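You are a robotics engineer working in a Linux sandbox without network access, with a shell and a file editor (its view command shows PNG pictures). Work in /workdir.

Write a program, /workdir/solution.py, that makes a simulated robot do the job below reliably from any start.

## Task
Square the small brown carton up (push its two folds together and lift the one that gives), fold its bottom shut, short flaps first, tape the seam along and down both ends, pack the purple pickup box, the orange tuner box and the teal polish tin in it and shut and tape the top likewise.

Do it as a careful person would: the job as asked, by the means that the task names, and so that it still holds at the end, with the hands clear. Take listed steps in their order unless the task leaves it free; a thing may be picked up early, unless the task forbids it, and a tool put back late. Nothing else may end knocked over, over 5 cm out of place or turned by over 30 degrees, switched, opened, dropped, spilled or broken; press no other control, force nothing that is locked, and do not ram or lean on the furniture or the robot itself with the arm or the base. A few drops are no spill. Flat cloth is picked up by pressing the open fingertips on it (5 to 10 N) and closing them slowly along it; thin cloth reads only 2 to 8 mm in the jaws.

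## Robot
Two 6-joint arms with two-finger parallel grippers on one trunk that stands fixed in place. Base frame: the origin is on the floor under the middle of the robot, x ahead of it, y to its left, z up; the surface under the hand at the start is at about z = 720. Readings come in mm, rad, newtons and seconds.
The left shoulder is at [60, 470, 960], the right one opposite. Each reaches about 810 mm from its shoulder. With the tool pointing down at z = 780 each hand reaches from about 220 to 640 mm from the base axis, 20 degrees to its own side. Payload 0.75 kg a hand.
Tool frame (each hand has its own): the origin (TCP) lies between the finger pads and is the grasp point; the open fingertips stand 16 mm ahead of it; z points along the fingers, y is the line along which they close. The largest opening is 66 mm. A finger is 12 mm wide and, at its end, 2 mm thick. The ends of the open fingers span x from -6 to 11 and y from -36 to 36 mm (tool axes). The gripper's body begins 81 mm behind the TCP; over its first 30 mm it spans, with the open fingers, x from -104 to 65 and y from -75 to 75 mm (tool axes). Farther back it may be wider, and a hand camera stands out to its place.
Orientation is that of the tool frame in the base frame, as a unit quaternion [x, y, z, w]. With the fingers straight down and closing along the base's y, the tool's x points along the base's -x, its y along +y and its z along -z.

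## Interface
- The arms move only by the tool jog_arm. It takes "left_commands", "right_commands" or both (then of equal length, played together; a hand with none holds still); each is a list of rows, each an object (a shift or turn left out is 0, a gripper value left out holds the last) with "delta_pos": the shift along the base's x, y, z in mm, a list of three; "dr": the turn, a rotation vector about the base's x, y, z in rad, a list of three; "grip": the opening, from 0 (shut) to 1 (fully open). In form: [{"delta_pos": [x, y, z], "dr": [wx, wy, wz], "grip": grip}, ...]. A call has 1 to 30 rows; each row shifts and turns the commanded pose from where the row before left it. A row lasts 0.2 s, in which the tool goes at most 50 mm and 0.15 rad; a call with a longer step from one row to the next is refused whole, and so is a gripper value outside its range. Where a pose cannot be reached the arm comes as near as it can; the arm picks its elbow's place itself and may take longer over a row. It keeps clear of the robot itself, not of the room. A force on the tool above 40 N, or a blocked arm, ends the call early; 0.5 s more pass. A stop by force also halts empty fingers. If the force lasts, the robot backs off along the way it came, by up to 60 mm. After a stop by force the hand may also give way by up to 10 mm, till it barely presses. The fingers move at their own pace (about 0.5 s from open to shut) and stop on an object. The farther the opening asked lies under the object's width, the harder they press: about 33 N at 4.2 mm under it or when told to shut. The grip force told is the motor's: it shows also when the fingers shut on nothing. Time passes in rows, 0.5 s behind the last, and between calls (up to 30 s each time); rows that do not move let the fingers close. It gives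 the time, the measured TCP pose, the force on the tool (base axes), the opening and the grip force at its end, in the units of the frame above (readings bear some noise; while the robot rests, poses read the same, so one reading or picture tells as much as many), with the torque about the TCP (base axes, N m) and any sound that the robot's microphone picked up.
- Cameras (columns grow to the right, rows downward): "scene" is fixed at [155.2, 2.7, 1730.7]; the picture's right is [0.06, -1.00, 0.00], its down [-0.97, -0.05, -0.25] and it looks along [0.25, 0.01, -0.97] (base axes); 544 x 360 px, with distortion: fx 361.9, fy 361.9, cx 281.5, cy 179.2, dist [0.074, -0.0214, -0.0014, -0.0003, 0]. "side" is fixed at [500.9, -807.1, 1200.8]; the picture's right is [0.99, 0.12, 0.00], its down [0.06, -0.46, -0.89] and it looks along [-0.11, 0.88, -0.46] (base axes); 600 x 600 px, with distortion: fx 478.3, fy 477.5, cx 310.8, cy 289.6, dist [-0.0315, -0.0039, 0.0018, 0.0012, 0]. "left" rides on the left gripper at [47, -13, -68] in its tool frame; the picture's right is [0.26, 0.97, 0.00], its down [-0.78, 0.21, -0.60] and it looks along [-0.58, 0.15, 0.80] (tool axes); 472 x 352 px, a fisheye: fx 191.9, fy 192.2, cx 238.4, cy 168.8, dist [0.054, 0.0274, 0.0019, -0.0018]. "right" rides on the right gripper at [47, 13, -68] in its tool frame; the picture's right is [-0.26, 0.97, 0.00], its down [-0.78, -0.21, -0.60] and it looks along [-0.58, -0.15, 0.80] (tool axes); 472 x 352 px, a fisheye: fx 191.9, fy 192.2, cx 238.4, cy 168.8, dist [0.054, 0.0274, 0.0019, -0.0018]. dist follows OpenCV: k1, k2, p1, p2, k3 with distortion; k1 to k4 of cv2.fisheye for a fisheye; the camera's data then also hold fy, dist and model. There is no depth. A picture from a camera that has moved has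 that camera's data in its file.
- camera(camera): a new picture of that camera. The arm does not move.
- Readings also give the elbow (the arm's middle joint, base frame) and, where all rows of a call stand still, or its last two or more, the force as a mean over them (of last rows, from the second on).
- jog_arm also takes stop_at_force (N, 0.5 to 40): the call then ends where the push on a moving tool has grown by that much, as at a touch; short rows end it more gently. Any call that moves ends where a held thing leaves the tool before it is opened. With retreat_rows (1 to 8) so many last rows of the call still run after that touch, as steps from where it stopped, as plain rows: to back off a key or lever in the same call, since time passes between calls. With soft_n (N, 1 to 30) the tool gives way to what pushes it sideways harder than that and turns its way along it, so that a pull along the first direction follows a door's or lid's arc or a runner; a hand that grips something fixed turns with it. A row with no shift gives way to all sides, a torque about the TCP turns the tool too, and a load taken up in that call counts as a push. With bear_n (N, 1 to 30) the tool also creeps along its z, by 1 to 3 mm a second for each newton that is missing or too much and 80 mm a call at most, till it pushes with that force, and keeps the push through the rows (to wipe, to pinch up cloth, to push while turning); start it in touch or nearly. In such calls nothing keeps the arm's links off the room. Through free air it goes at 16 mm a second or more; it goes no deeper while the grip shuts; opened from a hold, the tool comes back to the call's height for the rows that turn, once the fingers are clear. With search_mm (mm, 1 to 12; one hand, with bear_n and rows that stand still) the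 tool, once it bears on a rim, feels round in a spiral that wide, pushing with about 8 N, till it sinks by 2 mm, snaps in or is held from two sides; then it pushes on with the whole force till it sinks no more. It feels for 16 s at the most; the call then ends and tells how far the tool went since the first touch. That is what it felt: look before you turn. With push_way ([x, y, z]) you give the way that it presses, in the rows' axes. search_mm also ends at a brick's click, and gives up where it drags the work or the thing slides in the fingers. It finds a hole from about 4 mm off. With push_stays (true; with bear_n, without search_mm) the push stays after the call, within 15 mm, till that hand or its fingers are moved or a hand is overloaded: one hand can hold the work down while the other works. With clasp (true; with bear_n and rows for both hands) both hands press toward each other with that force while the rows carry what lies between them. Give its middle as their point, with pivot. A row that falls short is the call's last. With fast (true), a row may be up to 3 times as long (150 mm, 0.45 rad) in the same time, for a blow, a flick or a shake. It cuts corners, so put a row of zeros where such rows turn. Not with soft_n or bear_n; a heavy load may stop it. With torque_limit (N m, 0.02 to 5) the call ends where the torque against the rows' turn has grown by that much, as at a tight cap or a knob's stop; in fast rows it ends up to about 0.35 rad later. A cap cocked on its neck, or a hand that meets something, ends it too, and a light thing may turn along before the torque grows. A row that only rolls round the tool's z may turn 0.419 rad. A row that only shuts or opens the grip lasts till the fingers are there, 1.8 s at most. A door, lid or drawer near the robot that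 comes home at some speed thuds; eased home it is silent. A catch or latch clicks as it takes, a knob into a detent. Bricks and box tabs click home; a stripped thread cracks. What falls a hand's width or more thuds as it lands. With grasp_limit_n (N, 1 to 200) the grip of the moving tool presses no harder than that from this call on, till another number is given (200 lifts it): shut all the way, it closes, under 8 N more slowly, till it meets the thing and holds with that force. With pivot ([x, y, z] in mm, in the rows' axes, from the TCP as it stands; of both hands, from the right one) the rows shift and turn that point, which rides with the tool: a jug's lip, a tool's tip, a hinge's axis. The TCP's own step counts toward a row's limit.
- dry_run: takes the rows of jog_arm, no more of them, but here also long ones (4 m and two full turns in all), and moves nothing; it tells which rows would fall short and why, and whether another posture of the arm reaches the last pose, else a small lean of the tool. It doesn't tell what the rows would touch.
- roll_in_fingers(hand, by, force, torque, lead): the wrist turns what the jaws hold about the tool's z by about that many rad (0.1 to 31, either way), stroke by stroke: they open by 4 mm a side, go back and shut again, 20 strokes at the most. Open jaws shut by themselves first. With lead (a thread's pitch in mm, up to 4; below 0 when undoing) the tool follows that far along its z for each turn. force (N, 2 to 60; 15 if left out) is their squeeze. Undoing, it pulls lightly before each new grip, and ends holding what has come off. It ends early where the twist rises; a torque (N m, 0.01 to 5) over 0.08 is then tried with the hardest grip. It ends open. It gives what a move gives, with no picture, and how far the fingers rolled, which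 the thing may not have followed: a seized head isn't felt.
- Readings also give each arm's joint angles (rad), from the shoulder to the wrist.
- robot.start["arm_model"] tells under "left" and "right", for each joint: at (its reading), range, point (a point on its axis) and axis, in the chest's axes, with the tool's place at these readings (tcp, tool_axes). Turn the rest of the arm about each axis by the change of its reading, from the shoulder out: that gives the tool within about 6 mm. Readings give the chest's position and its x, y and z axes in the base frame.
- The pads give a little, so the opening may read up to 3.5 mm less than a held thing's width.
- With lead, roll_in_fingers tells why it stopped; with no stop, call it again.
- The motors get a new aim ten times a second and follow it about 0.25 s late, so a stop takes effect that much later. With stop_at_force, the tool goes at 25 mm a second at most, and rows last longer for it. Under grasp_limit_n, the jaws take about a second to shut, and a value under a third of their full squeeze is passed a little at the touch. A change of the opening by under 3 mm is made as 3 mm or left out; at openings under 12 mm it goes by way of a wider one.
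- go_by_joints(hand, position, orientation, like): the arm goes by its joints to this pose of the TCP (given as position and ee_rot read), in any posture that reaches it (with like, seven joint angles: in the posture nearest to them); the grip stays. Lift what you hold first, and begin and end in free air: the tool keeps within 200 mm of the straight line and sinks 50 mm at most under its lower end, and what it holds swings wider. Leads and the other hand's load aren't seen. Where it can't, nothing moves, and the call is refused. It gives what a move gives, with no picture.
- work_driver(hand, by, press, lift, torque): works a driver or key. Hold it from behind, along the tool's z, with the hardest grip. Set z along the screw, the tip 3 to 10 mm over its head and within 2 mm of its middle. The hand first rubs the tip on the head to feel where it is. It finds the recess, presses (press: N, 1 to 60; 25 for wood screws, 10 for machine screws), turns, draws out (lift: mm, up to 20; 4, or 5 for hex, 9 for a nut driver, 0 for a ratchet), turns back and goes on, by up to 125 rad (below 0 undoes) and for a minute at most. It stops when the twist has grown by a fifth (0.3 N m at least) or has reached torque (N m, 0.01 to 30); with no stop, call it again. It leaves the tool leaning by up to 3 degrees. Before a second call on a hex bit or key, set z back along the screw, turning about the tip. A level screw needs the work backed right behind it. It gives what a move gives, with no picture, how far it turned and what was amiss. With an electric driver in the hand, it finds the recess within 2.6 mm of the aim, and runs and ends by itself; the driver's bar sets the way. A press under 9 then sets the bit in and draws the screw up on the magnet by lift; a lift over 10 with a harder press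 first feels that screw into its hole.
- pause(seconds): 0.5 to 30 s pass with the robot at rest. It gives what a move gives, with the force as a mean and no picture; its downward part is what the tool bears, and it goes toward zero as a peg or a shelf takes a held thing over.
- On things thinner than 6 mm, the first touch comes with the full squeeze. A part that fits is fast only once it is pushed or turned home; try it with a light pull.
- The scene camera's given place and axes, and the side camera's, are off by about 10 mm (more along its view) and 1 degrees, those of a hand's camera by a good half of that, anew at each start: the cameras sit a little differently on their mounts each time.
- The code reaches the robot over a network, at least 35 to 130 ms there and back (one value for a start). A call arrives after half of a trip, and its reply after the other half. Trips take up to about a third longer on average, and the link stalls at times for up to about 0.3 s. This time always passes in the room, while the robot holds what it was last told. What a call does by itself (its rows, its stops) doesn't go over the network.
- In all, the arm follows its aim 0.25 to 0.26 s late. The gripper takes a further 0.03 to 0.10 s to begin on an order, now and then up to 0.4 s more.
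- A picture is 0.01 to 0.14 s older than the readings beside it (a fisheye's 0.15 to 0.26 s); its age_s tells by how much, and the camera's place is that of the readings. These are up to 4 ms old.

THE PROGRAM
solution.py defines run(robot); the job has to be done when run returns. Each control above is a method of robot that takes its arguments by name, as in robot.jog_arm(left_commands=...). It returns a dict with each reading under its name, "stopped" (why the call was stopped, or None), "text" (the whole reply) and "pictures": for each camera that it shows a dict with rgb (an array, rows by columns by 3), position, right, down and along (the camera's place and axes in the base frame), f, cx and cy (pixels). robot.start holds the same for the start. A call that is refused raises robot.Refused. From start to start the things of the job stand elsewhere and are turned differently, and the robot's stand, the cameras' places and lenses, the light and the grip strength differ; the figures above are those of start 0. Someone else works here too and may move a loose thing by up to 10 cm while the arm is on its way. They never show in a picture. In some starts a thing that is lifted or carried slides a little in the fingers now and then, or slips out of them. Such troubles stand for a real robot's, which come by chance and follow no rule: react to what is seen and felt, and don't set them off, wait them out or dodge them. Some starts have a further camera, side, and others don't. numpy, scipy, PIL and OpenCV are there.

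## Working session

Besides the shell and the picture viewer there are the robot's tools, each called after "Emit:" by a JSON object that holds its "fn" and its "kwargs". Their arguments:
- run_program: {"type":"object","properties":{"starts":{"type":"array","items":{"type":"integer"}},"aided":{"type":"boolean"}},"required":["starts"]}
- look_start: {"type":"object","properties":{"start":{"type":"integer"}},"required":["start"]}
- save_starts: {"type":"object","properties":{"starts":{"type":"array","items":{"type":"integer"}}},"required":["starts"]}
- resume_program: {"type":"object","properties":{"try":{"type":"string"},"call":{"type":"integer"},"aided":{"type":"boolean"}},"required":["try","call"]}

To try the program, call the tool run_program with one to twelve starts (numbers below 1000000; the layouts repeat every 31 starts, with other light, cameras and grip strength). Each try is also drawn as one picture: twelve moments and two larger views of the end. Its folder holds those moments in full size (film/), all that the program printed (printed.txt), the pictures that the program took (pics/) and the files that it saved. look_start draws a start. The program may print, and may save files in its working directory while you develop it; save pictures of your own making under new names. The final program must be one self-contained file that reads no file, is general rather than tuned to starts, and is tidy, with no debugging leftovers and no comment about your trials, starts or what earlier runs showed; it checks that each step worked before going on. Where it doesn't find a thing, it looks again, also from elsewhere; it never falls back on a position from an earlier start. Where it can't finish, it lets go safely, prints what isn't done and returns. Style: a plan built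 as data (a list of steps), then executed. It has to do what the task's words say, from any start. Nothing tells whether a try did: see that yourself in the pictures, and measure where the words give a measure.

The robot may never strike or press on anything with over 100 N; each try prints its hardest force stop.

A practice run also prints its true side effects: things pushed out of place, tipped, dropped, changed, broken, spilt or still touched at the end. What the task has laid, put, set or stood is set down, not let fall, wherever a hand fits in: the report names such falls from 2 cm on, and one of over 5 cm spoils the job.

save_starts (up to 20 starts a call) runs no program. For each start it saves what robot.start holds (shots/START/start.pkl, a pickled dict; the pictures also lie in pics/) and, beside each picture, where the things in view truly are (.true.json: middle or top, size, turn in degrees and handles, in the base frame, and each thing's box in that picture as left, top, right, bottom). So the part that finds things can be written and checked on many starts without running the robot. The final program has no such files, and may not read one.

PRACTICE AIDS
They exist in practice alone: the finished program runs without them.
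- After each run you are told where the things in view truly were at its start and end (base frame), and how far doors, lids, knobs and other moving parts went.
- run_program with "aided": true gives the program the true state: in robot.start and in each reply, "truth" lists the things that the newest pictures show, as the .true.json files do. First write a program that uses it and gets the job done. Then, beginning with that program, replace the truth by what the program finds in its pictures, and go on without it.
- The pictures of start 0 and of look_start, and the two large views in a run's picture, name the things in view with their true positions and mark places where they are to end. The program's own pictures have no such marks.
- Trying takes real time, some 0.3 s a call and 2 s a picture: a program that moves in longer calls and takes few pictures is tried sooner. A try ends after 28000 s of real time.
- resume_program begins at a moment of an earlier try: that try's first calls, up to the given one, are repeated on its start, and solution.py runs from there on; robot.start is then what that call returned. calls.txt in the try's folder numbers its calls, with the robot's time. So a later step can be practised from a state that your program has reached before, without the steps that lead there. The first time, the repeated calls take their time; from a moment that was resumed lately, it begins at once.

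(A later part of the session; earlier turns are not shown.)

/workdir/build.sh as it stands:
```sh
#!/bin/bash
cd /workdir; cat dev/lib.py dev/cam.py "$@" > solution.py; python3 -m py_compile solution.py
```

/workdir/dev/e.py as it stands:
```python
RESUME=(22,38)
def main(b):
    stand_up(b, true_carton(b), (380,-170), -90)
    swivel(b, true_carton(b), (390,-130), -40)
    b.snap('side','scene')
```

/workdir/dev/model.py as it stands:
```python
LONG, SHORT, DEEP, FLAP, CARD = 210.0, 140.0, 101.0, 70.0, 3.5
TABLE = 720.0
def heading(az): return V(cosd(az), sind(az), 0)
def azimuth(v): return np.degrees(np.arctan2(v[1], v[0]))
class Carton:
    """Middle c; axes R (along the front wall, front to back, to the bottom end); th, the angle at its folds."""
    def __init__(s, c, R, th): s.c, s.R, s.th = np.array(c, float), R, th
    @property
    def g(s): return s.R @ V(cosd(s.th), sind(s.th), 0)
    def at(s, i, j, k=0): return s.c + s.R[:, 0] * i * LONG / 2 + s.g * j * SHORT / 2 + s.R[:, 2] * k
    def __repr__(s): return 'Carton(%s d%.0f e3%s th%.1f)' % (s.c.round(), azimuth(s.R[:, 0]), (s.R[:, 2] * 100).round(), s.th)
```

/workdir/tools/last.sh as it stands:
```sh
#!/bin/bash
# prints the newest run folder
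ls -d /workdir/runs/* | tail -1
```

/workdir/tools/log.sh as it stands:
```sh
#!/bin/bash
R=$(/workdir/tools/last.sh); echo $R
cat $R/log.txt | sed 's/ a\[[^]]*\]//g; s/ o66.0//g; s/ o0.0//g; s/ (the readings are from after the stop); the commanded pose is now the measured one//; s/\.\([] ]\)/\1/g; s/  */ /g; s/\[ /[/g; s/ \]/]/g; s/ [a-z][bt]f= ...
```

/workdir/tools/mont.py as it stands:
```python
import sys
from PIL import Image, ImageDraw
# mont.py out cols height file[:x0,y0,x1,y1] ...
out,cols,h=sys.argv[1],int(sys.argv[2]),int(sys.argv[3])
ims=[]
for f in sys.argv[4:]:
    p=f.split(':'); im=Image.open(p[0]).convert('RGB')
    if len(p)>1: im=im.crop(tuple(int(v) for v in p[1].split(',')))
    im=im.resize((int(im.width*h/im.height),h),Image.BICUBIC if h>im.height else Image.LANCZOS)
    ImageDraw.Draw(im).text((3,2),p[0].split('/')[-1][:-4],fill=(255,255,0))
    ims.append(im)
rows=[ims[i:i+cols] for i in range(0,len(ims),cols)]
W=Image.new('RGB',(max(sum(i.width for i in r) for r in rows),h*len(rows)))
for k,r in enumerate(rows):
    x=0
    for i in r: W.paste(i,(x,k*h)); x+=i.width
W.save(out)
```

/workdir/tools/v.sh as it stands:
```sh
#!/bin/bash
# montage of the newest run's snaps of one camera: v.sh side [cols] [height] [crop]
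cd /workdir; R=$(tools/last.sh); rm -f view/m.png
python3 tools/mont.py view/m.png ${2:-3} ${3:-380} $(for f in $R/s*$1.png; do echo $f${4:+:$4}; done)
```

Emit:
{"fn": "resume_program", "kwargs": {"try": "runs/022_start8", "call": 38, "aided": true}}

```text
start 8: the program ran to its end; ended at 161 s after 25 calls; force stops 1, the hardest at 44 N; side effects: none; picture: runs/023_start8/film.png
truly, at the start (base frame, mm): small brown carton middle [357.0, -88.0, 722.0], turned -96.0 degrees; purple pickup box middle [477.0, 131.0, 749.0], turned -122.0 degrees; small brown carton inside top [313.0, -84.0, 793.0], turned -96.0 degrees; orange tuner box middle [399.0, 186.0, 751.0], turned -129.0 degrees; teal polish tin middle [322.0, 241.0, 754.0], turned -125.0 degrees; order board middle [399.0, 186.0, 724.0], turned -125.0 degrees; small brown carton left wall middle [361.0, -53.0, 728.0], turned to 2.0 degrees (shut 90.0, open 0.0); small brown carton left bottom flap middle [279.0, -45.0, 728.0], turned to 0.0 degrees (shut 90.0, open 0.0); small brown carton front bottom flap middle [271.0, -79.0, 722.0], turned to 0.0 degrees (shut 90.0, open 0.0); small brown carton left top flap middle [443.0, -62.0, 728.0], turned to 0.0 degrees (shut 90.0, open 0.0); small brown carton front top flap middle [443.0, -98.0, 722.0], turned to 0.0 degrees (shut 90.0, open 0.0); small brown carton back wall middle [342.0, -227.0, 731.0], turned to 178.0 degrees (shut 90.0, open 0.0); small brown carton back bottom flap middle [256.0, -218.0, 731.0], turned to 0.0 degrees (shut 90.0, open 0.0); small brown carton back top flap middle [428.0, -237.0, 731.0], turned to 0.0 degrees (shut 90.0, open 0.0); small brown carton right wall middle [338.0, -263.0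, 724.0], turned to 2.0 degrees (shut 90.0, open 0.0); small brown carton right bottom flap middle [256.0, -254.0, 724.0], turned to -0.0 degrees (shut 90.0, open 0.0)
truly, at the end (base frame, mm): small brown carton middle [414.0, -223.0, 722.0], turned -84.0 degrees; purple pickup box middle [477.0, 131.0, 749.0], turned -122.0 degrees; small brown carton inside top [370.0, -227.0, 793.0], turned -84.0 degrees; orange tuner box middle [399.0, 186.0, 751.0], turned -129.0 degrees; teal polish tin middle [322.0, 241.0, 754.0], turned -125.0 degrees; small brown carton back wall middle [415.0, -234.0, 865.0], turned to 94.7 degrees (shut 90.0, open 0.0); small brown carton back bottom flap middle [329.0, -242.0, 862.0], turned to 4.4 degrees (shut 90.0, open 0.0); small brown carton back top flap middle [501.0, -226.0, 865.0], turned to 0.0 degrees (shut 90.0, open 0.0); small brown carton right wall middle [425.0, -335.0, 793.0], turned to 85.3 degrees (shut 90.0, open 0.0); small brown carton left wall middle [404.0, -122.0, 794.0], turned to 85.3 degrees (shut 90.0, open 0.0); small brown carton right bottom flap middle [343.0, -342.0, 793.0], turned to 1.2 degrees (shut 90.0, open 0.0); small brown carton left bottom flap middle [322.0, -130.0, 794.0], turned to -0.6 degrees (shut 90.0, open 0.0); small brown carton left top flap middle [486.0, -114.0, 794.0], turned to -0.0 degrees (shut 90.0, open 0.0); small brown carton right top flap middle [507.0, -327.0, 793.0], turned to 0.0 degrees (shut 90.0, open 0.0); small brown carton front bottom flap middle [328.0, -231.0, 722.0], turned to 0.7 degrees (shut 90.0, open 0.0); small brown carton front top flap middle [500.0, -214.0, 722.0], turned to 0.3 degrees (shut 90.0, open 0.0)
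truly, parts that move: small brown carton left wall turns from 90 (shut) to 0 (open) degrees: 2 at the start, 2 to 135 on the way, 85.3 at the end; small brown carton left bottom flap turns from 90 (shut) to 0 (open) degrees: 0 at the start, -1.4 to 3.3 on the way, -0.6 at the end; small brown carton front bottom flap turns from 90 (shut) to 0 (open) degrees: 0 at the start, 0 to 4.5 on the way, 0.7 at the end; small brown carton left top flap turns from 90 (shut) to 0 (open) degrees: 0 at the start, 0 to 0 on the way, -0 at the end; small brown carton front top flap turns from 90 (shut) to 0 (open) degrees: 0 at the start, 0 to 0.3 on the way, 0.3 at the end; small brown carton back wall turns from 90 (shut) to 0 (open) degrees: 178 at the start, 45 to 178 on the way, 94.7 at the end; small brown carton back bottom flap turns from 90 (shut) to 0 (open) degrees: 0 at the start, 0 to 9.7 on the way, 4.4 at the end; small brown carton back top flap turns from 90 (shut) to 0 (open) degrees: 0 at the start, 0 to 0 on the way, 0 at the end
solution.py:265: UserWarning: Optimal rotation is not uniquely or poorly defined for the given sets of vectors.
  A, B = np.array(A), np.array(B); R = Rot.align_vectors(B - B.mean(0), A - A.mean(0))[0].as_matrix()
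```

```bash
cd /workdir && tools/log.sh; tools/v.sh "" 3 360
```

```text
/workdir/runs/023_start8

 ? ik right margin -1.25 jump 0.45 [17.6 65.4 11.3 7.5 144.9 11] [600.6 -282.4 979.1]
 ! 40 None ['right hand out of reach, approached as far as the arm can: row 11 (row 11: joint 5 at its end (1 is at the shoulder); short by 5.0 mm and 0.052 rad)']
 ? ik right margin -1.12 jump 0.10 [17.6 70.9 11.3 6.6 139.5 9.9] [600.6 -282.4 909.1]
 ! 41 None ['right hand out of reach, approached as far as the arm can: row 1 (row 1: joint 5 at its end (1 is at the shoulder); short by 11.0 mm and 0.087 rad)']
 ? ik right margin -0.67 jump 0.08 [18 74.2 11.3 6.6 136.2 9.9] [561.2 -290.2 864.5]
 ! 42 None ['right hand out of reach, approached as far as the arm can: row 1 (row 1: joint 5 at its end (1 is at the shoulder); short by 5.0 mm and 0.035 rad)']
42 at flap r p[544 -321 946] e[0 0 0] f[1 -1 1] o40 Carton([431 -204 794] d-81 e3[-99 -16 0] th92.0) lb=1
[15.6 60.6 14.8 4.9 126.5 -26]
 ? ik right margin -0.06 jump 0.01 [15.5 60.2 15.5 5 126.1 -25.9] [544.1 -320.9 946.1]
43 pinched r p[544 -320 934] e[-0 0 -12] f[4 1 -1] o0 Carton([431 -204 794] d-81 e3[-99 -16 0] th92.0) lb=1
 ? ik right margin -0.20 jump 0.08 [15.5 59.2 11.3 5.6 132.5 -24.8] [543.7 -320.4 984.3]
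 ! 45 None ['right hand out of reach, approached as far as the arm can: row 1 (row 1: joint 5 at its end (1 is at the shoulder); short by 8.0 mm and 0.0 rad)']
45 lifted r p[543 -321 940] e[0 0 0] f[2 1 -2] o0 Carton([431 -204 794] d-81 e3[-99 -16 0] th92.0) lb=1
 ? ik right margin -0.28 jump 0.32 [16.5 52.3 11.3 7.8 139.1 -20.3] [511.5 -317.6 1051.8]
 ! 46 None ['right hand out of reach, approached as far as the arm can: row 2 (row 2: joint 5 at its end (1 is at the shoulder); short by 24.0 mm and 0.0 rad)']
46 turned r p[534 -323 962] e[0 0 0] f[-0 0 -1] o0 Carton([431 -204 794] d-81 e3[-99 -16 0] th92.0) lb=1
[15.6 55.6 22 5.1 125.4 -25]
48 low r p[350 -303 1019] e[2 0 11] f[4 2 0] o0 Carton([431 -204 794] d-81 e3[-99 -16 0] th92.0) lb=1
50 down r p[351 -302 1005] e[0 2 18] f[1 -0 0] o0 Carton([431 -204 794] d-81 e3[-99 -16 0] th92.0) lb=1
52 free r p[379 -305 1076] e[-0 1 14] f[-3 -1 -2] o33 Carton([431 -204 794] d-81 e3[-99 -16 0] th92.0) lb=1
 ! 54 stopped in row 5 (right hand): the force on the tool passed its limit at 44 N []
55 pinched r p[361 -302 872] e[2 -4 1] f[2 2 2] o0 Carton([423 -198 795] d-79 e3[-98 -18 -8] th105.2) kb=6 fb=4 rb=1
61 swivelled r p[398 -264 927] e[-0 -7 -10] f[0 0 -2] o33 Carton([415 -228 793] d-84 e3[-100 -10 -0] th85.3) kb=4 rb=1
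```

View /workdir/view/m.png

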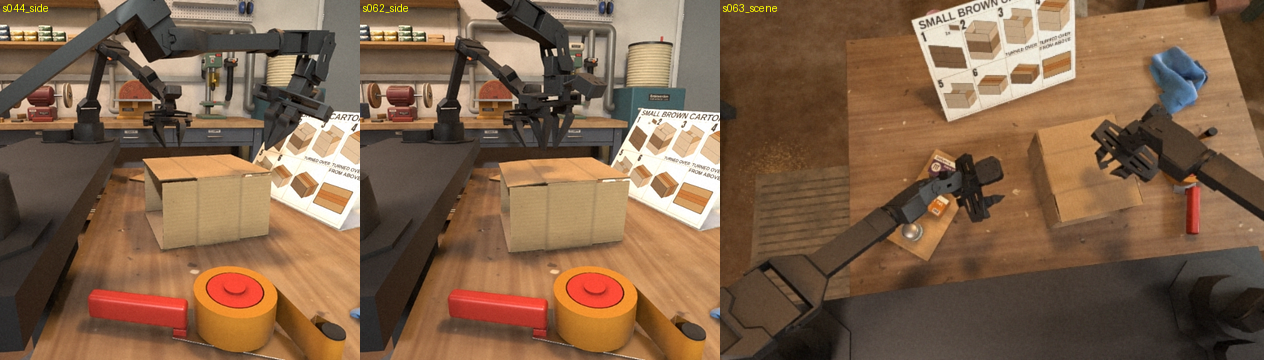

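```bash
cd /workdir; cat b.sh; wc -l dev/*.py tools/*
```

```text
#!/bin/bash
/workdir/build.sh dev/model.py dev/aid.py dev/steps.py dev/e.py
   38 dev/aid.py
   34 dev/cam.py
    5 dev/e.py
  186 dev/lib.py
   11 dev/model.py
   77 dev/steps.py
   27 tools/common.py
   17 tools/fitk.py
    3 tools/last.sh
   15 tools/layouts.py
    3 tools/log.sh
   17 tools/mont.py
    9 tools/up.py
    4 tools/v.sh
  446 total
```

```bash
cd /workdir; cat dev/lib.py dev/cam.py dev/model.py
```

```text
import numpy as np, cv2, pickle, time, re
from scipy.spatial.transform import Rotation as Rot
np.set_printoptions(precision=1, suppress=True, linewidth=200)
X, Y, Z = np.eye(3)
def print(*a):
    import builtins
    with open('log.txt', 'a') as f: builtins.print(*a, file=f)
def unit(v):
    v = np.asarray(v, float); return v / np.linalg.norm(v)
def turn(axis, deg):
    return Rot.from_rotvec(unit(axis) * np.radians(deg)).as_matrix()
def rotvec(R):
    return Rot.from_matrix(R).as_rotvec()
def frame(z, y):
    z = unit(z); y = unit(np.asarray(y, float) - z * np.dot(y, z))
    return np.column_stack([np.cross(y, z), y, z])
def frame_x(z, x):
    z = unit(z); x = unit(np.asarray(x, float) - z * np.dot(x, z))
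    return np.column_stack([x, np.cross(z, x), z])
DOWN = frame(-Z, Y)
def V(*a): return np.array(a, float)
def aim(az, tilt, roll=0):
    """Tool tilted from straight down toward the azimuth az, rolled about its own z."""
    return turn(Z, az) @ turn(Y, -tilt) @ DOWN @ turn(Z, roll)
def sind(a): return np.sin(np.radians(a))
def cosd(a): return np.cos(np.radians(a))
UP, FORE, WR, OFF = 305.9, 300.0, 199.8, 0.1965
LO = V(-3.0, -1.76, 0.09, -3.0, -1.78, -3.0); HI = V(3.0, 1.168, 3.05, 3.0, 2.145, 3.0)
def wrap(a): return (a + np.pi) % (2 * np.pi) - np.pi
def ik(side, p, R, q0=None):
    """side +1 left, -1 right. Joint angles nearest to q0, and the margin to the limits (rad)."""
    w = p - R[:, 2] * WR - V(60, 470 * side, 960)
    az = np.arctan2(w[1], w[0]); r = np.hypot(w[0], w[1]); d = np.hypot(r, w[2])
    c = (d * d - UP * UP - FORE * FORE) / (2 * UP * FORE); e = np.arccos(np.clip(c, -1, 1))
    q2 = np.arctan2(r, w[2]) - np.arctan2(FORE * np.sin(e), UP + FORE * np.cos(e)) - OFF; q3 = e + OFF
    n = V(-np.sin(az), np.cos(az), 0); a = q2 + q3; f = V(np.cos(az) * np.sin(a), np.sin(az) * np.sin(a), np.cos(a))
    M = np.column_stack([np.cross(n, f), n, f]).T @ R
    b = np.arccos(np.clip(M[2, 2], -1, 1)); u = np.arctan2(M[1, 2], M[0, 2]); v = np.arctan2(M[2, 1], -M[2, 0])
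    s = -side; sols = [V(s * az, q2, q3, s * u, b, s * v), V(s * az, q2, q3, s * wrap(u + np.pi), -b, s * wrap(v + np.pi))]
    if q0 is None: q = sols[0]
    else:
        sols = [q0 + wrap(q - q0) for q in sols]; q = min(sols, key=lambda q: np.abs(q - q0).sum())
    return q, min((q - LO).min(), (HI - q).min(), (600 - d) / 100)

class Hand:
    def __init__(s, name): s.name = name; s.side = 1 if name == 'left' else -1
    def read(s, r):
        n = s.name
        s.p = np.array(r[n + '_position'], float); s.R = Rot.from_quat(r[n + '_ee_rot']).as_matrix()
        s.f = np.array(r[n + '_ft_force'], float); s.m = np.array(r[n + '_moment'], float)
        s.open = r[n + '_opening']; s.q = np.array(r[n + '_joint angles'])[[0, 1, 3, 4, 5, 6]]; s.gf = r[n + '_gripper_force']
    def sync(s): s.cp, s.cR = s.p.copy(), s.R.copy()

class Bot:
    def __init__(s, robot, resume=None):
        s.robot = robot; s.L, s.R = Hand('left'), Hand('right'); s.truth = {}; s.n = 0; s.k = 0
        s.take(robot.start); s.L.sync(); s.R.sync(); s.hist = {}; s.mem = {}
        if resume:
            import glob, os
            s.n = resume[1]; f = glob.glob('/workdir/runs/%03d_*/state.pkl' % resume[0])
            if f:
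                s.hist = {k: v for k, v in pickle.load(open(f[0], 'rb')).items() if k <= s.n}
                st = pickle.loads(s.hist[s.n])
                for h in (s.L, s.R): h.__dict__.update(st[h.name])
                s.truth = {**st['truth'], **s.truth}; s.mem = st['mem']
    def keep(s):
        s.hist[s.n] = pickle.dumps({'left': s.L.__dict__, 'right': s.R.__dict__, 'truth': s.truth, 'mem': s.mem})
    def done(s):
        s.keep(); pickle.dump(s.hist, open('state.pkl', 'wb'))
    def take(s, r):
        s.r = r
        if 'left_position' in r: s.L.read(r); s.R.read(r)
        for t in r.get('truth') or []: s.truth[t['name'].replace('small brown ', '')] = dict(t, n=s.n)
        return r
    def call(s, name, **k):
        s.keep(); s.n += 1
        return s.take(getattr(s.robot, name)(**k))
    def snap(s, *cams):
        out = []
        for c in cams:
            p = s.call('camera', camera=c)['pictures'][c]; out.append(p)
            cv2.imwrite('s%03d_%s.png' % (s.n, c), p['rgb'][..., ::-1])
            pickle.dump((p, s.truth, {h.name: (h.p, h.R, h.q, h.open) for h in (s.L, s.R)}), open('s%03d_%s.pkl' % (s.n, c), 'wb'))
        return out
    def go(s, L=None, R=None, v=30, w=0.12, **opts):
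        """L, R: waypoint or list of waypoints (p, R[, grip]); None keeps."""
        paths = {h: (p if isinstance(p, list) else [p]) for h, p in ((s.L, L), (s.R, R)) if p is not None}
        rows = {h: [] for h in paths}; poses = {h: [] for h in paths}
        at = {h: (h.cp, h.cR) for h in paths}
        for i in range(max(map(len, paths.values()))):
            seg = {}
            for h, path in paths.items():
                wp = path[min(i, len(path) - 1)]
                p = at[h][0] if wp[0] is None else np.array(wp[0], float); Rm = at[h][1] if wp[1] is None else wp[1]
                seg[h] = (p - at[h][0], rotvec(Rm @ at[h][1].T), wp[2] if len(wp) > 2 else None)
            n = max(1, *[int(np.ceil(max(np.linalg.norm(d) / v, np.linalg.norm(a) / w) - 1e-6)) for d, a, _ in seg.values()])
            for h, (d, a, g) in seg.items():
                for k in range(n):
                    row = {'delta_pos': (d / n).tolist(), 'dr': (a / n).tolist()}
                    if g is not None: row['grip'] = float(g)
                    rows[h].append(row)
                    at[h] = (at[h][0] + d / n, Rot.from_rotvec(a / n).as_matrix() @ at[h][1]); poses[h].append(at[h])
        for h in rows:
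            q = h.q; worst = (9, None); jump = 0
            for p, Rm in poses[h]:
                q1, m = ik(h.side, p, Rm, q); jump = max(jump, np.abs(q1 - q).max()); q = q1
                if m < worst[0]: worst = (m, q, p)
            if worst[0] < 0 or jump > 0.6: print('   ? ik', h.name, 'margin %.2f jump %.2f' % (worst[0], jump), np.degrees(worst[1]), worst[2])
        N = len(next(iter(rows.values())))
        for i in range(0, N, 30):
            r = s.call('jog_arm', **{h.name + '_commands': rows[h][i:i + 30] for h in rows}, **opts)
            short = re.search(r'out of reach[^\n]*?row (\d+)', r['text']); cut = re.search(r'row (\d+)', r['stopped'] or '') or short
            for h in rows: h.cp, h.cR = poses[h][i + int(cut[1]) - 1 if cut else min(i + 30, N) - 1]
            extra = [l for l in r['text'].split('\n') if l and not l.startswith(('clock', 'left_', 'right_', 'chest', 'left joints', 'right joints', 'stops so far', 'stopped in'))]
            if extra or r['stopped'] and 'as was asked' not in r['stopped']: print('   !', s.n, r['stopped'], extra)
            for h in rows:
                if r['stopped'] or h.name + ' hand out of reach' in r['text']: h.sync()
                elif 'bear_n' in opts:
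                    way = unit(opts['push_way']) if 'push_way' in opts else h.R[:, 2]
                    h.cp = h.cp + way * ((lean(h, h.p, h.R, -h.f)[0] - h.cp) @ way)
            if cut: r['stopped'] = r['stopped'] or 'out of reach'; break
        return r
    def reach(s, h, path, grip=None):
        """Through free air to the first pose of the path, in a posture from which the wrist can follow the rest."""
        here = ease(h.side, [(h.cp, h.cR)] + path, h.q); score, q = posture(h.side, path)
        if here < min(0.15, score - 0.03):
            p, R = path[0][:2]; print('   by joints', np.degrees(q).round(), round(here, 2), round(score, 2))
            s.call('go_by_joints', hand=h.name, position=p.tolist(), orientation=Rot.from_matrix(R).as_quat().tolist(), like=np.insert(q, 2, 0).tolist()); h.cp, h.cR = p.copy(), R
        return s.go(**{h.name[0].upper(): (path[0][0], path[0][1], grip)})
    def to(s, L=None, R=None, tol=1.5, tries=4, **k):
        """Go, carrying the present command offset, then correct by the readings."""
        goals = {h: g for h, g in ((s.L, L), (s.R, R)) if g is not None}
        for i in range(tries):
            cmd = {}
            for h, g in goals.items():
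                off = h.cp - h.p if i else np.zeros(3)
                if i == 0 or np.linalg.norm(g[0] - h.p) > tol: cmd[h.name[0].upper()] = (g[0] + np.clip(off, -15, 15),) + tuple(g[1:])
            if not cmd: break
            r = s.go(**cmd, **k)
            if r['stopped']: break
    def show(s, tag='', hands='lr'):
        print(s.n, tag, ' | '.join('%s p%s e%s a%s f%s o%.1f' % (h.name[0], h.p.round(), h.p - h.cp, np.degrees(rotvec(h.R @ h.cR.T)).round(), h.f, h.open) for h in (s.L, s.R) if h.name[0] in hands))
    def carton(s):
        out = []
        for k, t in sorted(s.truth.items()):
            if k == 'carton': out.append('C%s y%s t%s' % (V(*t['centre']).astype(int), t['yaw'], t['tilt']))
            elif k.startswith('carton') and 'now' in t: out.append(''.join(w[0] if w != 'back' else 'k' for w in k.split()[1:]) + '=%g' % t['now'])
        return ' '.join(out)

def run(robot):
    b = Bot(robot, globals().get('RESUME'))
    try: main(b)
    except Exception:
        import traceback; print(traceback.format_exc())
    finally: b.done()
def axes(side, q):
    """Joint axes and points on them, and the TCP pose, at the joint angles q."""
    s = -side; az = s * q[0]; n = V(-np.sin(az), np.cos(az), 0); sh = V(60, 470 * side, 960)
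    def along(a): return V(np.cos(az) * np.sin(a), np.sin(az) * np.sin(a), np.cos(a))
    el = sh + UP * along(q[1] + OFF); f = along(q[1] + q[2]); w = el + FORE * f
    A = np.column_stack([np.cross(n, f), n, f]) @ turn(Z, np.degrees(s * q[3])); B = A @ turn(Y, np.degrees(q[4])); R = B @ turn(Z, np.degrees(s * q[5]))
    return [s * Z, n, n, s * f, A[:, 1], s * B[:, 2]], [sh, sh, el, w, w, w], w + WR * R[:, 2], R
def jac(side, q):
    ax, pt, p, R = axes(side, q)
    return np.array([np.r_[np.cross(a, p - o), a] for a, o in zip(ax, pt)]).T
STIFF = V(75, 265, 227, 40, 120, 11) * 1000
def lean(h, p, R, F, at=None):
    """The command under which the hand rests at (p, R) while it exerts the force F at the point at."""
    q, _ = ik(h.side, p, R, h.q); M = np.zeros(3) if at is None else np.cross(at - p, F)
    _, _, p0, R0 = axes(h.side, q); _, _, p1, R1 = axes(h.side, q + jac(h.side, q).T @ np.r_[F, M] / STIFF)
    return p + p1 - p0, R1 @ R0.T @ R

def between(path, v=25, w=0.1):
    yield path[0][:2]
    for (p0, R0, *_), (p1, R1, *_) in zip(path, path[1:]):
        a = rotvec(R1 @ R0.T); n = int(max(np.linalg.norm(p1 - p0) / v, np.linalg.norm(a) / w)) + 1
        for f in np.arange(1, n + 1) / n: yield p0 + (p1 - p0) * f, Rot.from_rotvec(a * f).as_matrix() @ R0
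def ease(side, path, q):
    """How well the arm follows the path from the posture q: the least room to a joint's end, or to a wild swing of the wrist."""
    worst = 9
    for p, R in between(path):
        q1, room = ik(side, p, R, q); worst = min(worst, room, 0.7 - np.abs(q1 - q).max()); q = q1
    return worst
def posture(side, path):
    q, _ = ik(side, *path[0][:2]); flipped = V(*q[:3], wrap(q[3] + np.pi), -q[4], wrap(q[5] + np.pi))
    return max(((ease(side, path, k), k) for k in (q, flipped)), key=lambda e: e[0])
class Cam:
    def __init__(s, pic):
        s.rgb = pic['rgb']; s.p = np.array(pic['position'], float)
        u, _, vt = np.linalg.svd(np.column_stack([pic['right'], pic['down'], pic['along']])); s.R = u @ vt
        s.f = np.array([pic['f'], pic.get('fy', pic['f'])]); s.c = np.array([pic['cx'], pic['cy']])
        s.k = np.array(pic.get('dist', np.zeros(5)), float); s.fish = pic.get('model') == 'fisheye'
    def px(s, P):
        q = (np.asarray(P, float) - s.p) @ s.R; k = s.k
        if s.fish:
            r = np.hypot(q[..., 0], q[..., 1]) + 1e-9; t = np.arctan2(r, q[..., 2]); t2 = np.minimum(t * t, 3.0)
            d = q[..., :2] * (t * (1 + t2 * (k[0] + t2 * (k[1] + t2 * (k[2] + t2 * k[3])))) / r)[..., None]
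        else:
            z = np.maximum(q[..., 2], 1e-3); x, y = q[..., 0] / z, q[..., 1] / z; r2 = np.minimum(x * x + y * y, 2.0)
            g = 1 + r2 * (k[0] + r2 * (k[1] + r2 * k[4]))
            d = np.stack([x * g + 2 * k[2] * x * y + k[3] * (r2 + 2 * x * x), y * g + k[2] * (r2 + 2 * y * y) + 2 * k[3] * x * y], -1)
        return d * s.f + s.c
    def ray(s, uv):
        d = (np.asarray(uv, float) - s.c) / s.f; k = s.k
        if s.fish:
            td = np.linalg.norm(d, axis=-1) + 1e-9; t = td.copy()
            for _ in range(20): t2 = t * t; t = t + 0.6 * (td - t * (1 + t2 * (k[0] + t2 * (k[1] + t2 * (k[2] + t2 * k[3])))))
            q = np.concatenate([d * (np.sin(t) / td)[..., None], np.cos(t)[..., None]], -1)
        else:
            x, y = d[..., 0], d[..., 1]
            for _ in range(10):
                r2 = x * x + y * y; g = 1 + r2 * (k[0] + r2 * (k[1] + r2 * k[4]))
                x, y = (d[..., 0] - 2 * k[2] * x * y - k[3] * (r2 + 2 * x * x)) / g, (d[..., 1] - k[2] * (r2 + 2 * y * y) - 2 * k[3] * x * y) / g
            q = np.stack([x, y, np.ones_like(x)], -1); q /= np.linalg.norm(q, axis=-1, keepdims=True)
        return q @ s.R.T
    def on_plane(s, uv, z):
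        d = s.ray(uv); return s.p + d * ((z - s.p[2]) / d[..., 2])[..., None]
    def sample(s, P, img=None):
        uv = s.px(P).astype(np.float32)
        return cv2.remap(s.rgb if img is None else img, uv[..., 0], uv[..., 1], cv2.INTER_LINEAR)
LONG, SHORT, DEEP, FLAP, CARD = 210.0, 140.0, 101.0, 70.0, 3.5
TABLE = 720.0
def heading(az): return V(cosd(az), sind(az), 0)
def azimuth(v): return np.degrees(np.arctan2(v[1], v[0]))
class Carton:
    """Middle c; axes R (along the front wall, front to back, to the bottom end); th, the angle at its folds."""
    def __init__(s, c, R, th): s.c, s.R, s.th = np.array(c, float), R, th
    @property
    def g(s): return s.R @ V(cosd(s.th), sind(s.th), 0)
    def at(s, i, j, k=0): return s.c + s.R[:, 0] * i * LONG / 2 + s.g * j * SHORT / 2 + s.R[:, 2] * k
    def __repr__(s): return 'Carton(%s d%.0f e3%s th%.1f)' % (s.c.round(), azimuth(s.R[:, 0]), (s.R[:, 2] * 100).round(), s.th)
```

```bash
cd /workdir; cat dev/aid.py dev/steps.py dev/e.py; cat tools/log.sh tools/v.sh
```

```text
from scipy.optimize import least_squares
ROLLER = V(142.5, -51.5, 0)
def gun_true(b, guess=None):
    t = b.truth['red tape gun']; c = V(*t['centre']); hv = V(*t['handles'][0]) - c
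    def res(r):
        R = Rot.from_rotvec(r).as_matrix(); u = R[:, 0]
        ext = np.abs(R[2]) @ V(307, 125, 58)
        return np.r_[R @ V(-93.8, -18.2, 0) - hv, np.degrees(np.arccos(np.clip(R[2, 2], -1, 1))) - t['tilt'],
                     2 * np.hypot(u[0], u[1]) * np.degrees(wrap(np.arctan2(u[1], u[0]) - np.radians(t['yaw']))), (ext - np.diff(t['foot_top_z'])) / 2]
    gs = [rotvec(guess)] if guess is not None else Rot.random(20, random_state=1).as_rotvec()
    r = min((least_squares(res, g) for g in gs), key=lambda r: r.cost)
    return c, Rot.from_rotvec(r.x).as_matrix()
def gun_in_hand(b):
    c, R = gun_true(b); h = b.R
    return h.R.T @ (c + R @ ROLLER - h.p), h.R.T @ R
def gun_R(travel, lean):
    u = -(Z * cosd(lean) + travel * sind(lean)); w = -(travel * cosd(lean) - Z * sind(lean))
    return np.column_stack([u, w, np.cross(u, w)])
def gun_report(b, tag, travel):
    c, R = gun_true(b); o, G = gun_in_hand(b)
    print('   gun', tag, 'roller', c + R @ ROLLER, 'lean %.0f' % np.degrees(np.arctan2(-R[:, 0] @ travel, -R[2, 0])), 'n', (R[:, 2] * 100).round(), 'in hand', o.round(), 'u', (G[:, 0] * 100).round(), 'M', np.round(b.R.m * 100))
def true_carton(b):
    T = {k[7:]: t for k, t in b.truth.items() if k.startswith('carton ') and 'pivot' in t}
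    n = max(t.get('n', 0) for t in T.values()); T = {k: t for k, t in T.items() if t.get('n', 0) == n}
    th = [180 - t['now'] if k == 'back wall' else t['now'] for k, t in T.items() if k.endswith('wall')]
    m = Carton(V(0, 0, 0), np.eye(3), th[0] if th else b.mem.get('th', 90)); b.mem['th'] = m.th; A, B = [], []; g = m.g; o = np.cross(g, Z)
    for k, t in T.items():
        w = k.split()
        if w[1] == 'wall': p, ax = m.at(*{'right': (1, -1), 'back': (1, 1), 'left': (-1, 1)}[w[0]]), Z
        else:
            e = 1 if w[1] == 'bottom' else -1
            p, ax = {'front': (m.at(0, -1, e * 50.5) - Y * 1.7, -X), 'back': (m.at(0, 1, e * 50.5) + Y * 1.7, X), 'right': (m.at(1, 0, e * 47) + o * 1.7, -g), 'left': (m.at(-1, 0, e * 47) - o * 1.7, g)}[w[0]]; ax = ax * e
        A += [p - ax * 30, p + ax * 30]; B += [V(*t['pivot']) - V(*t['axis']) * 30, V(*t['pivot']) + V(*t['axis']) * 30]
    A, B = np.array(A), np.array(B); R = Rot.align_vectors(B - B.mean(0), A - A.mean(0))[0].as_matrix()
    return Carton(B.mean(0) - R @ A.mean(0), R, m.th)
def flaps(b): return ' '.join(''.join(w[0] if w != 'back' else 'k' for w in k.split()[1:3]) + '=%.0f' % t['now'] for k, t in sorted(b.truth.items()) if k.endswith('flap') and abs(t['now']) > 1)
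def sh(b, tag='', hands='lr'):
    print(b.n, tag, ' | '.join('%s p%s e%s f%s o%.0f' % (h.name[0], h.p.round(), (h.p - h.cp).round(), h.f.round(), h.open) for h in (b.L, b.R) if h.name[0] in hands), true_carton(b), flaps(b))
LOW, HIGH, MID = V(9, 0, 16), V(-4, 0, 16), V(2.5, 0, 16)
def tip(p, R, at=LOW, grip=None): return (p - R @ at, R, grip)
def touch_down(b, h, way=-Z, far=25, force=4):
    return b.go(**{h.name[0].upper(): (h.cp + way * far, None)}, v=2, stop_at_force=force)['stopped']

def slide_flat(b, m, fold, yaw):
    L, R = b.L, b.R; a0 = m.at(-1, -1); a0[2] = TABLE; y0 = azimuth(m.R[:, 0])
    def poses(f, z):
        az = y0 + f * (yaw - y0); a = a0 + (fold - a0) * f + Z * z
        return dict(L=tip(a + heading(az) * 45, aim(az, 30), grip=1), R=tip(a + heading(az) * 270, aim(az + 180, 15), grip=1))
    b.go(**poses(0, 120)); b.go(**poses(0, 28), v=20); b.to(**poses(0, 24), v=5, tol=2.5, tries=2)
    touch_down(b, R); touch_down(b, L); sh(b, 'on flat')
    p0 = poses(0, 0); off = {k: h.p - p0[k][0] for k, h in (('L', L), ('R', R))}
    path = [poses(f, 0) for f in np.linspace(0, 1, 5)]
    b.go(**{k: [lean(h, p[k][0] + off[k], p[k][1], -Z * 7) for p in path] for k, h in (('L', L), ('R', R))}, v=8, w=0.04); sh(b, 'slid')
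    b.go(L=(L.p + Z * 50, None), R=(R.p + Z * 50, None)); sh(b, 'up')

def open_tube(b, m, tilts=(23, 24), push=21):
    L, R = b.L, b.R; d = m.R[:, 0] * V(1, 1, 0); az = azimuth(d); a = m.at(-1, -1); a[2] = TABLE
    RL, RR = aim(az, tilts[0]), aim(az + 180, tilts[1])
    def both(z): return dict(L=tip(a - d * 15 + Z * z, RL, grip=0.6), R=tip(a + d * 365 + Z * z, RR, grip=0.6))
    b.go(**both(50)); b.go(**both(18), v=15); b.to(**both(10), v=5, tol=1.5, tries=2)
    touch_down(b, R); touch_down(b, L); l0, r0 = L.p + RL @ LOW, R.p + Z
    b.go(R=(R.cp + Z * 2, None), L=lean(L, L.p, RL, -Z * 6), v=2); lift = 0
    for k in range(14):
        F = max(R.f @ d, 0)
        if F > push - 2.5: break
        r0 = r0 + d * ((R.p - r0) @ d); lift = np.clip(lift + 0.5 * (r0[2] - R.p[2]), -4, 4)
        b.go(R=lean(R, r0 + Z * lift, RR, -d * min(push, F + 6)), L=lean(L, l0 - RL @ LOW, RL, d * 0.8 * max(F - 2, 0) - Z * 6), v=4); sh(b, 'ramp')
    r0 = r0 + d * ((R.p - r0) @ d); hinge = r0 + RR @ HIGH - SHORT * (d * cosd(2) + Z * sind(2))
    def span(): return np.linalg.norm(R.p + R.R @ HIGH - L.p - L.R @ HIGH)
    def hands(th, F, top):
        f = np.interp(top, (40, 100), (0, 1)); shift = d * 45 * f; up = max(0, th - 90) * 0.75
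        Rl = aim(az, np.interp(top, (40, 75, 125), (tilts[0], 40, 44))); Rr = aim(az + 180, np.interp(th, (45, 90, 125), (tilts[1], 52, 62)))
        left = LONG * (d * (1 - cosd(up)) + Z * sind(up)); p = hinge + SHORT * (d * cosd(th - up) + Z * sind(th - up)); way = unit(p - (hinge - d * LONG + left))
        return (lean(L, l0 + shift + left + Z * min(4, 20 * f) - Rl @ LOW, Rl, way * F * 0.8 - Z * 6 * (top <= 40)), lean(R, p + shift - Rr @ HIGH, Rr, -way * F))
    def sweep(angles, forces, top=0):
        l, r = zip(*[hands(t, F, max(t, top)) for t, F in zip(angles, forces)]); b.go(L=list(l), R=list(r), v=8); sh(b, 'th%d span %.1f' % (angles[-1], span()))
    flat = span(); sweep([8, 14], [push] * 2); sweep([20, 30, 38], [15, 10, 7])
    if span() > flat - 9:
        sweep([30, 20, 10, 2], [5, 7, 7, 5]); b.go(R=(R.p + d * 15 + Z * 4, None), L=(L.p + Z * 4, None), v=8); b.go(R=(R.p + Z * 50, None), L=(L.p + Z * 50, None))
        return False
    sweep(range(45, 101, 5), [5] * 12)
    sweep(range(105, 121, 5), [5] * 4); sweep([125, 130], [6, 7]); b.snap('side')
    for k in range(3):
        b.call('pause', seconds=15); sweep(range(125, 99, -5), [3] * 6, 130); sweep(range(105, 131, 5), [5] * 6, 130)
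    sweep(range(125, 59, -5), np.linspace(3, 0, 14), 130)
    b.go(R=(R.cp + d * 50, None), L=(L.cp + Z * 6 - d * 8, None)); b.go(L=(L.cp + Z * 150 - d * 40, None)); sh(b, 'open')
    return True

def held_by(h, m0, p0, R0):
    """The hand's pose that brings the carton, taken at m0 from (p0, R0), to the middle c and the axes R."""
    return lambda c, R: (c + R @ m0.R.T @ (p0 - m0.c), R @ m0.R.T @ R0)

def stand_up(b, m, spot, yaw):
    h = b.R; e3 = m.R[:, 2]; g = m.g; z = -unit(e3 + g * 0.9); Rg = frame_x(z, unit(e3 - g / 0.9))
    p = m.at(1, -0.1, 47 + FLAP - 25); up = np.column_stack([heading(yaw), heading(yaw + 90), Z]); rv = rotvec(up @ m.R.T); end = V(*spot, TABLE + 121)
    def carry(pose):
        return [pose(m.c + Z * 50, m.R)] + [pose((m.c + (end - m.c) * f) * V(1, 1, 0) + Z * (TABLE + 170), Rot.from_rotvec(rv * f).as_matrix() @ m.R) for f in np.linspace(0, 1, 7)[1:]]
    b.go(R=(h.cp + Z * 70, None)); b.reach(h, [(p - z * 60 + Z * 70, Rg), (p - z * 60, Rg), (p, Rg)] + carry(held_by(h, m, p, Rg)), 0.6)
    b.go(R=(p - z * 60, Rg)); b.to(R=(p, Rg), v=10, tol=2, tries=2); sh(b, 'at flap', 'r'); print(np.degrees(h.q))
    b.go(R=(None, None, 0)); sh(b, 'pinched', 'r'); b.snap('side')
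    pose = held_by(h, m, h.p, h.R); way = carry(pose)
    b.go(R=way[:1], v=15); sh(b, 'lifted', 'r')
    b.go(R=way[1:], v=25, w=0.1); sh(b, 'turned', 'r'); print(np.degrees(h.q))
    b.to(R=pose(end + Z * 15, up), v=8, tol=2, tries=2); sh(b, 'low', 'r')
    b.to(R=pose(end, up), v=4, tol=2, tries=2); sh(b, 'down', 'r')
    b.go(R=(None, None, 0.5)); b.go(R=(h.cp - h.R[:, 2] * 80, None), v=15); sh(b, 'free', 'r')

def swivel(b, m, spot, yaw):
    """Pinch the right short flap from above and bring the standing carton to the spot and heading."""
    h = b.R; up = np.sign(m.R[2, 2]); p = m.at(1, 0, up * (47 + FLAP - 25)); o = np.cross(m.g, Z); Rg = frame(-Z, o * np.sign(o[1]))
    to = turn(Z, yaw - azimuth(m.R[:, 0])) @ m.R; end = V(*spot, m.c[2])
    b.reach(h, [(p + Z * 70, Rg), (p, Rg), held_by(h, m, p, Rg)(end, to)], 0.6); b.to(R=(p, Rg), v=12, tol=2, tries=2)
    b.go(R=(None, None, 0)); pose = held_by(h, m, h.p, h.R); sh(b, 'pinched', 'r')
    b.go(R=[pose(m.c + Z * 14, m.R), pose(end + Z * 14, to)], v=12, w=0.08); b.to(R=pose(end, to), v=4, tol=2, tries=3)
    b.go(R=(None, None, 0.5)); b.go(R=(h.cp + Z * 80, None), v=15); sh(b, 'swivelled', 'r')
RESUME=(22,38)
def main(b):
    stand_up(b, true_carton(b), (380,-170), -90)
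    swivel(b, true_carton(b), (390,-130), -40)
    b.snap('side','scene')
#!/bin/bash
R=$(/workdir/tools/last.sh); echo $R
cat $R/log.txt | sed 's/ a\[[^]]*\]//g; s/ o66.0//g; s/ o0.0//g; s/ (the readings are from after the stop); the commanded pose is now the measured one//; s/\.\([] ]\)/\1/g; s/  */ /g; s/\[ /[/g; s/ \]/]/g; s/ [a-z][bt]f=-\?0\(\.[0-4]\)\?\b//g; s/ kw=[0-9.]*//; s/ rw=[0-9.]*//' | awk '/^C\[/{printf " %s",$0; next}{printf "\n%s",$0}END{print ""}'
#!/bin/bash
# montage of the newest run's snaps of one camera: v.sh side [cols] [height] [crop]
cd /workdir; R=$(tools/last.sh); rm -f view/m.png
python3 tools/mont.py view/m.png ${2:-3} ${3:-380} $(for f in $R/s*$1.png; do echo $f${4:+:$4}; done)
```

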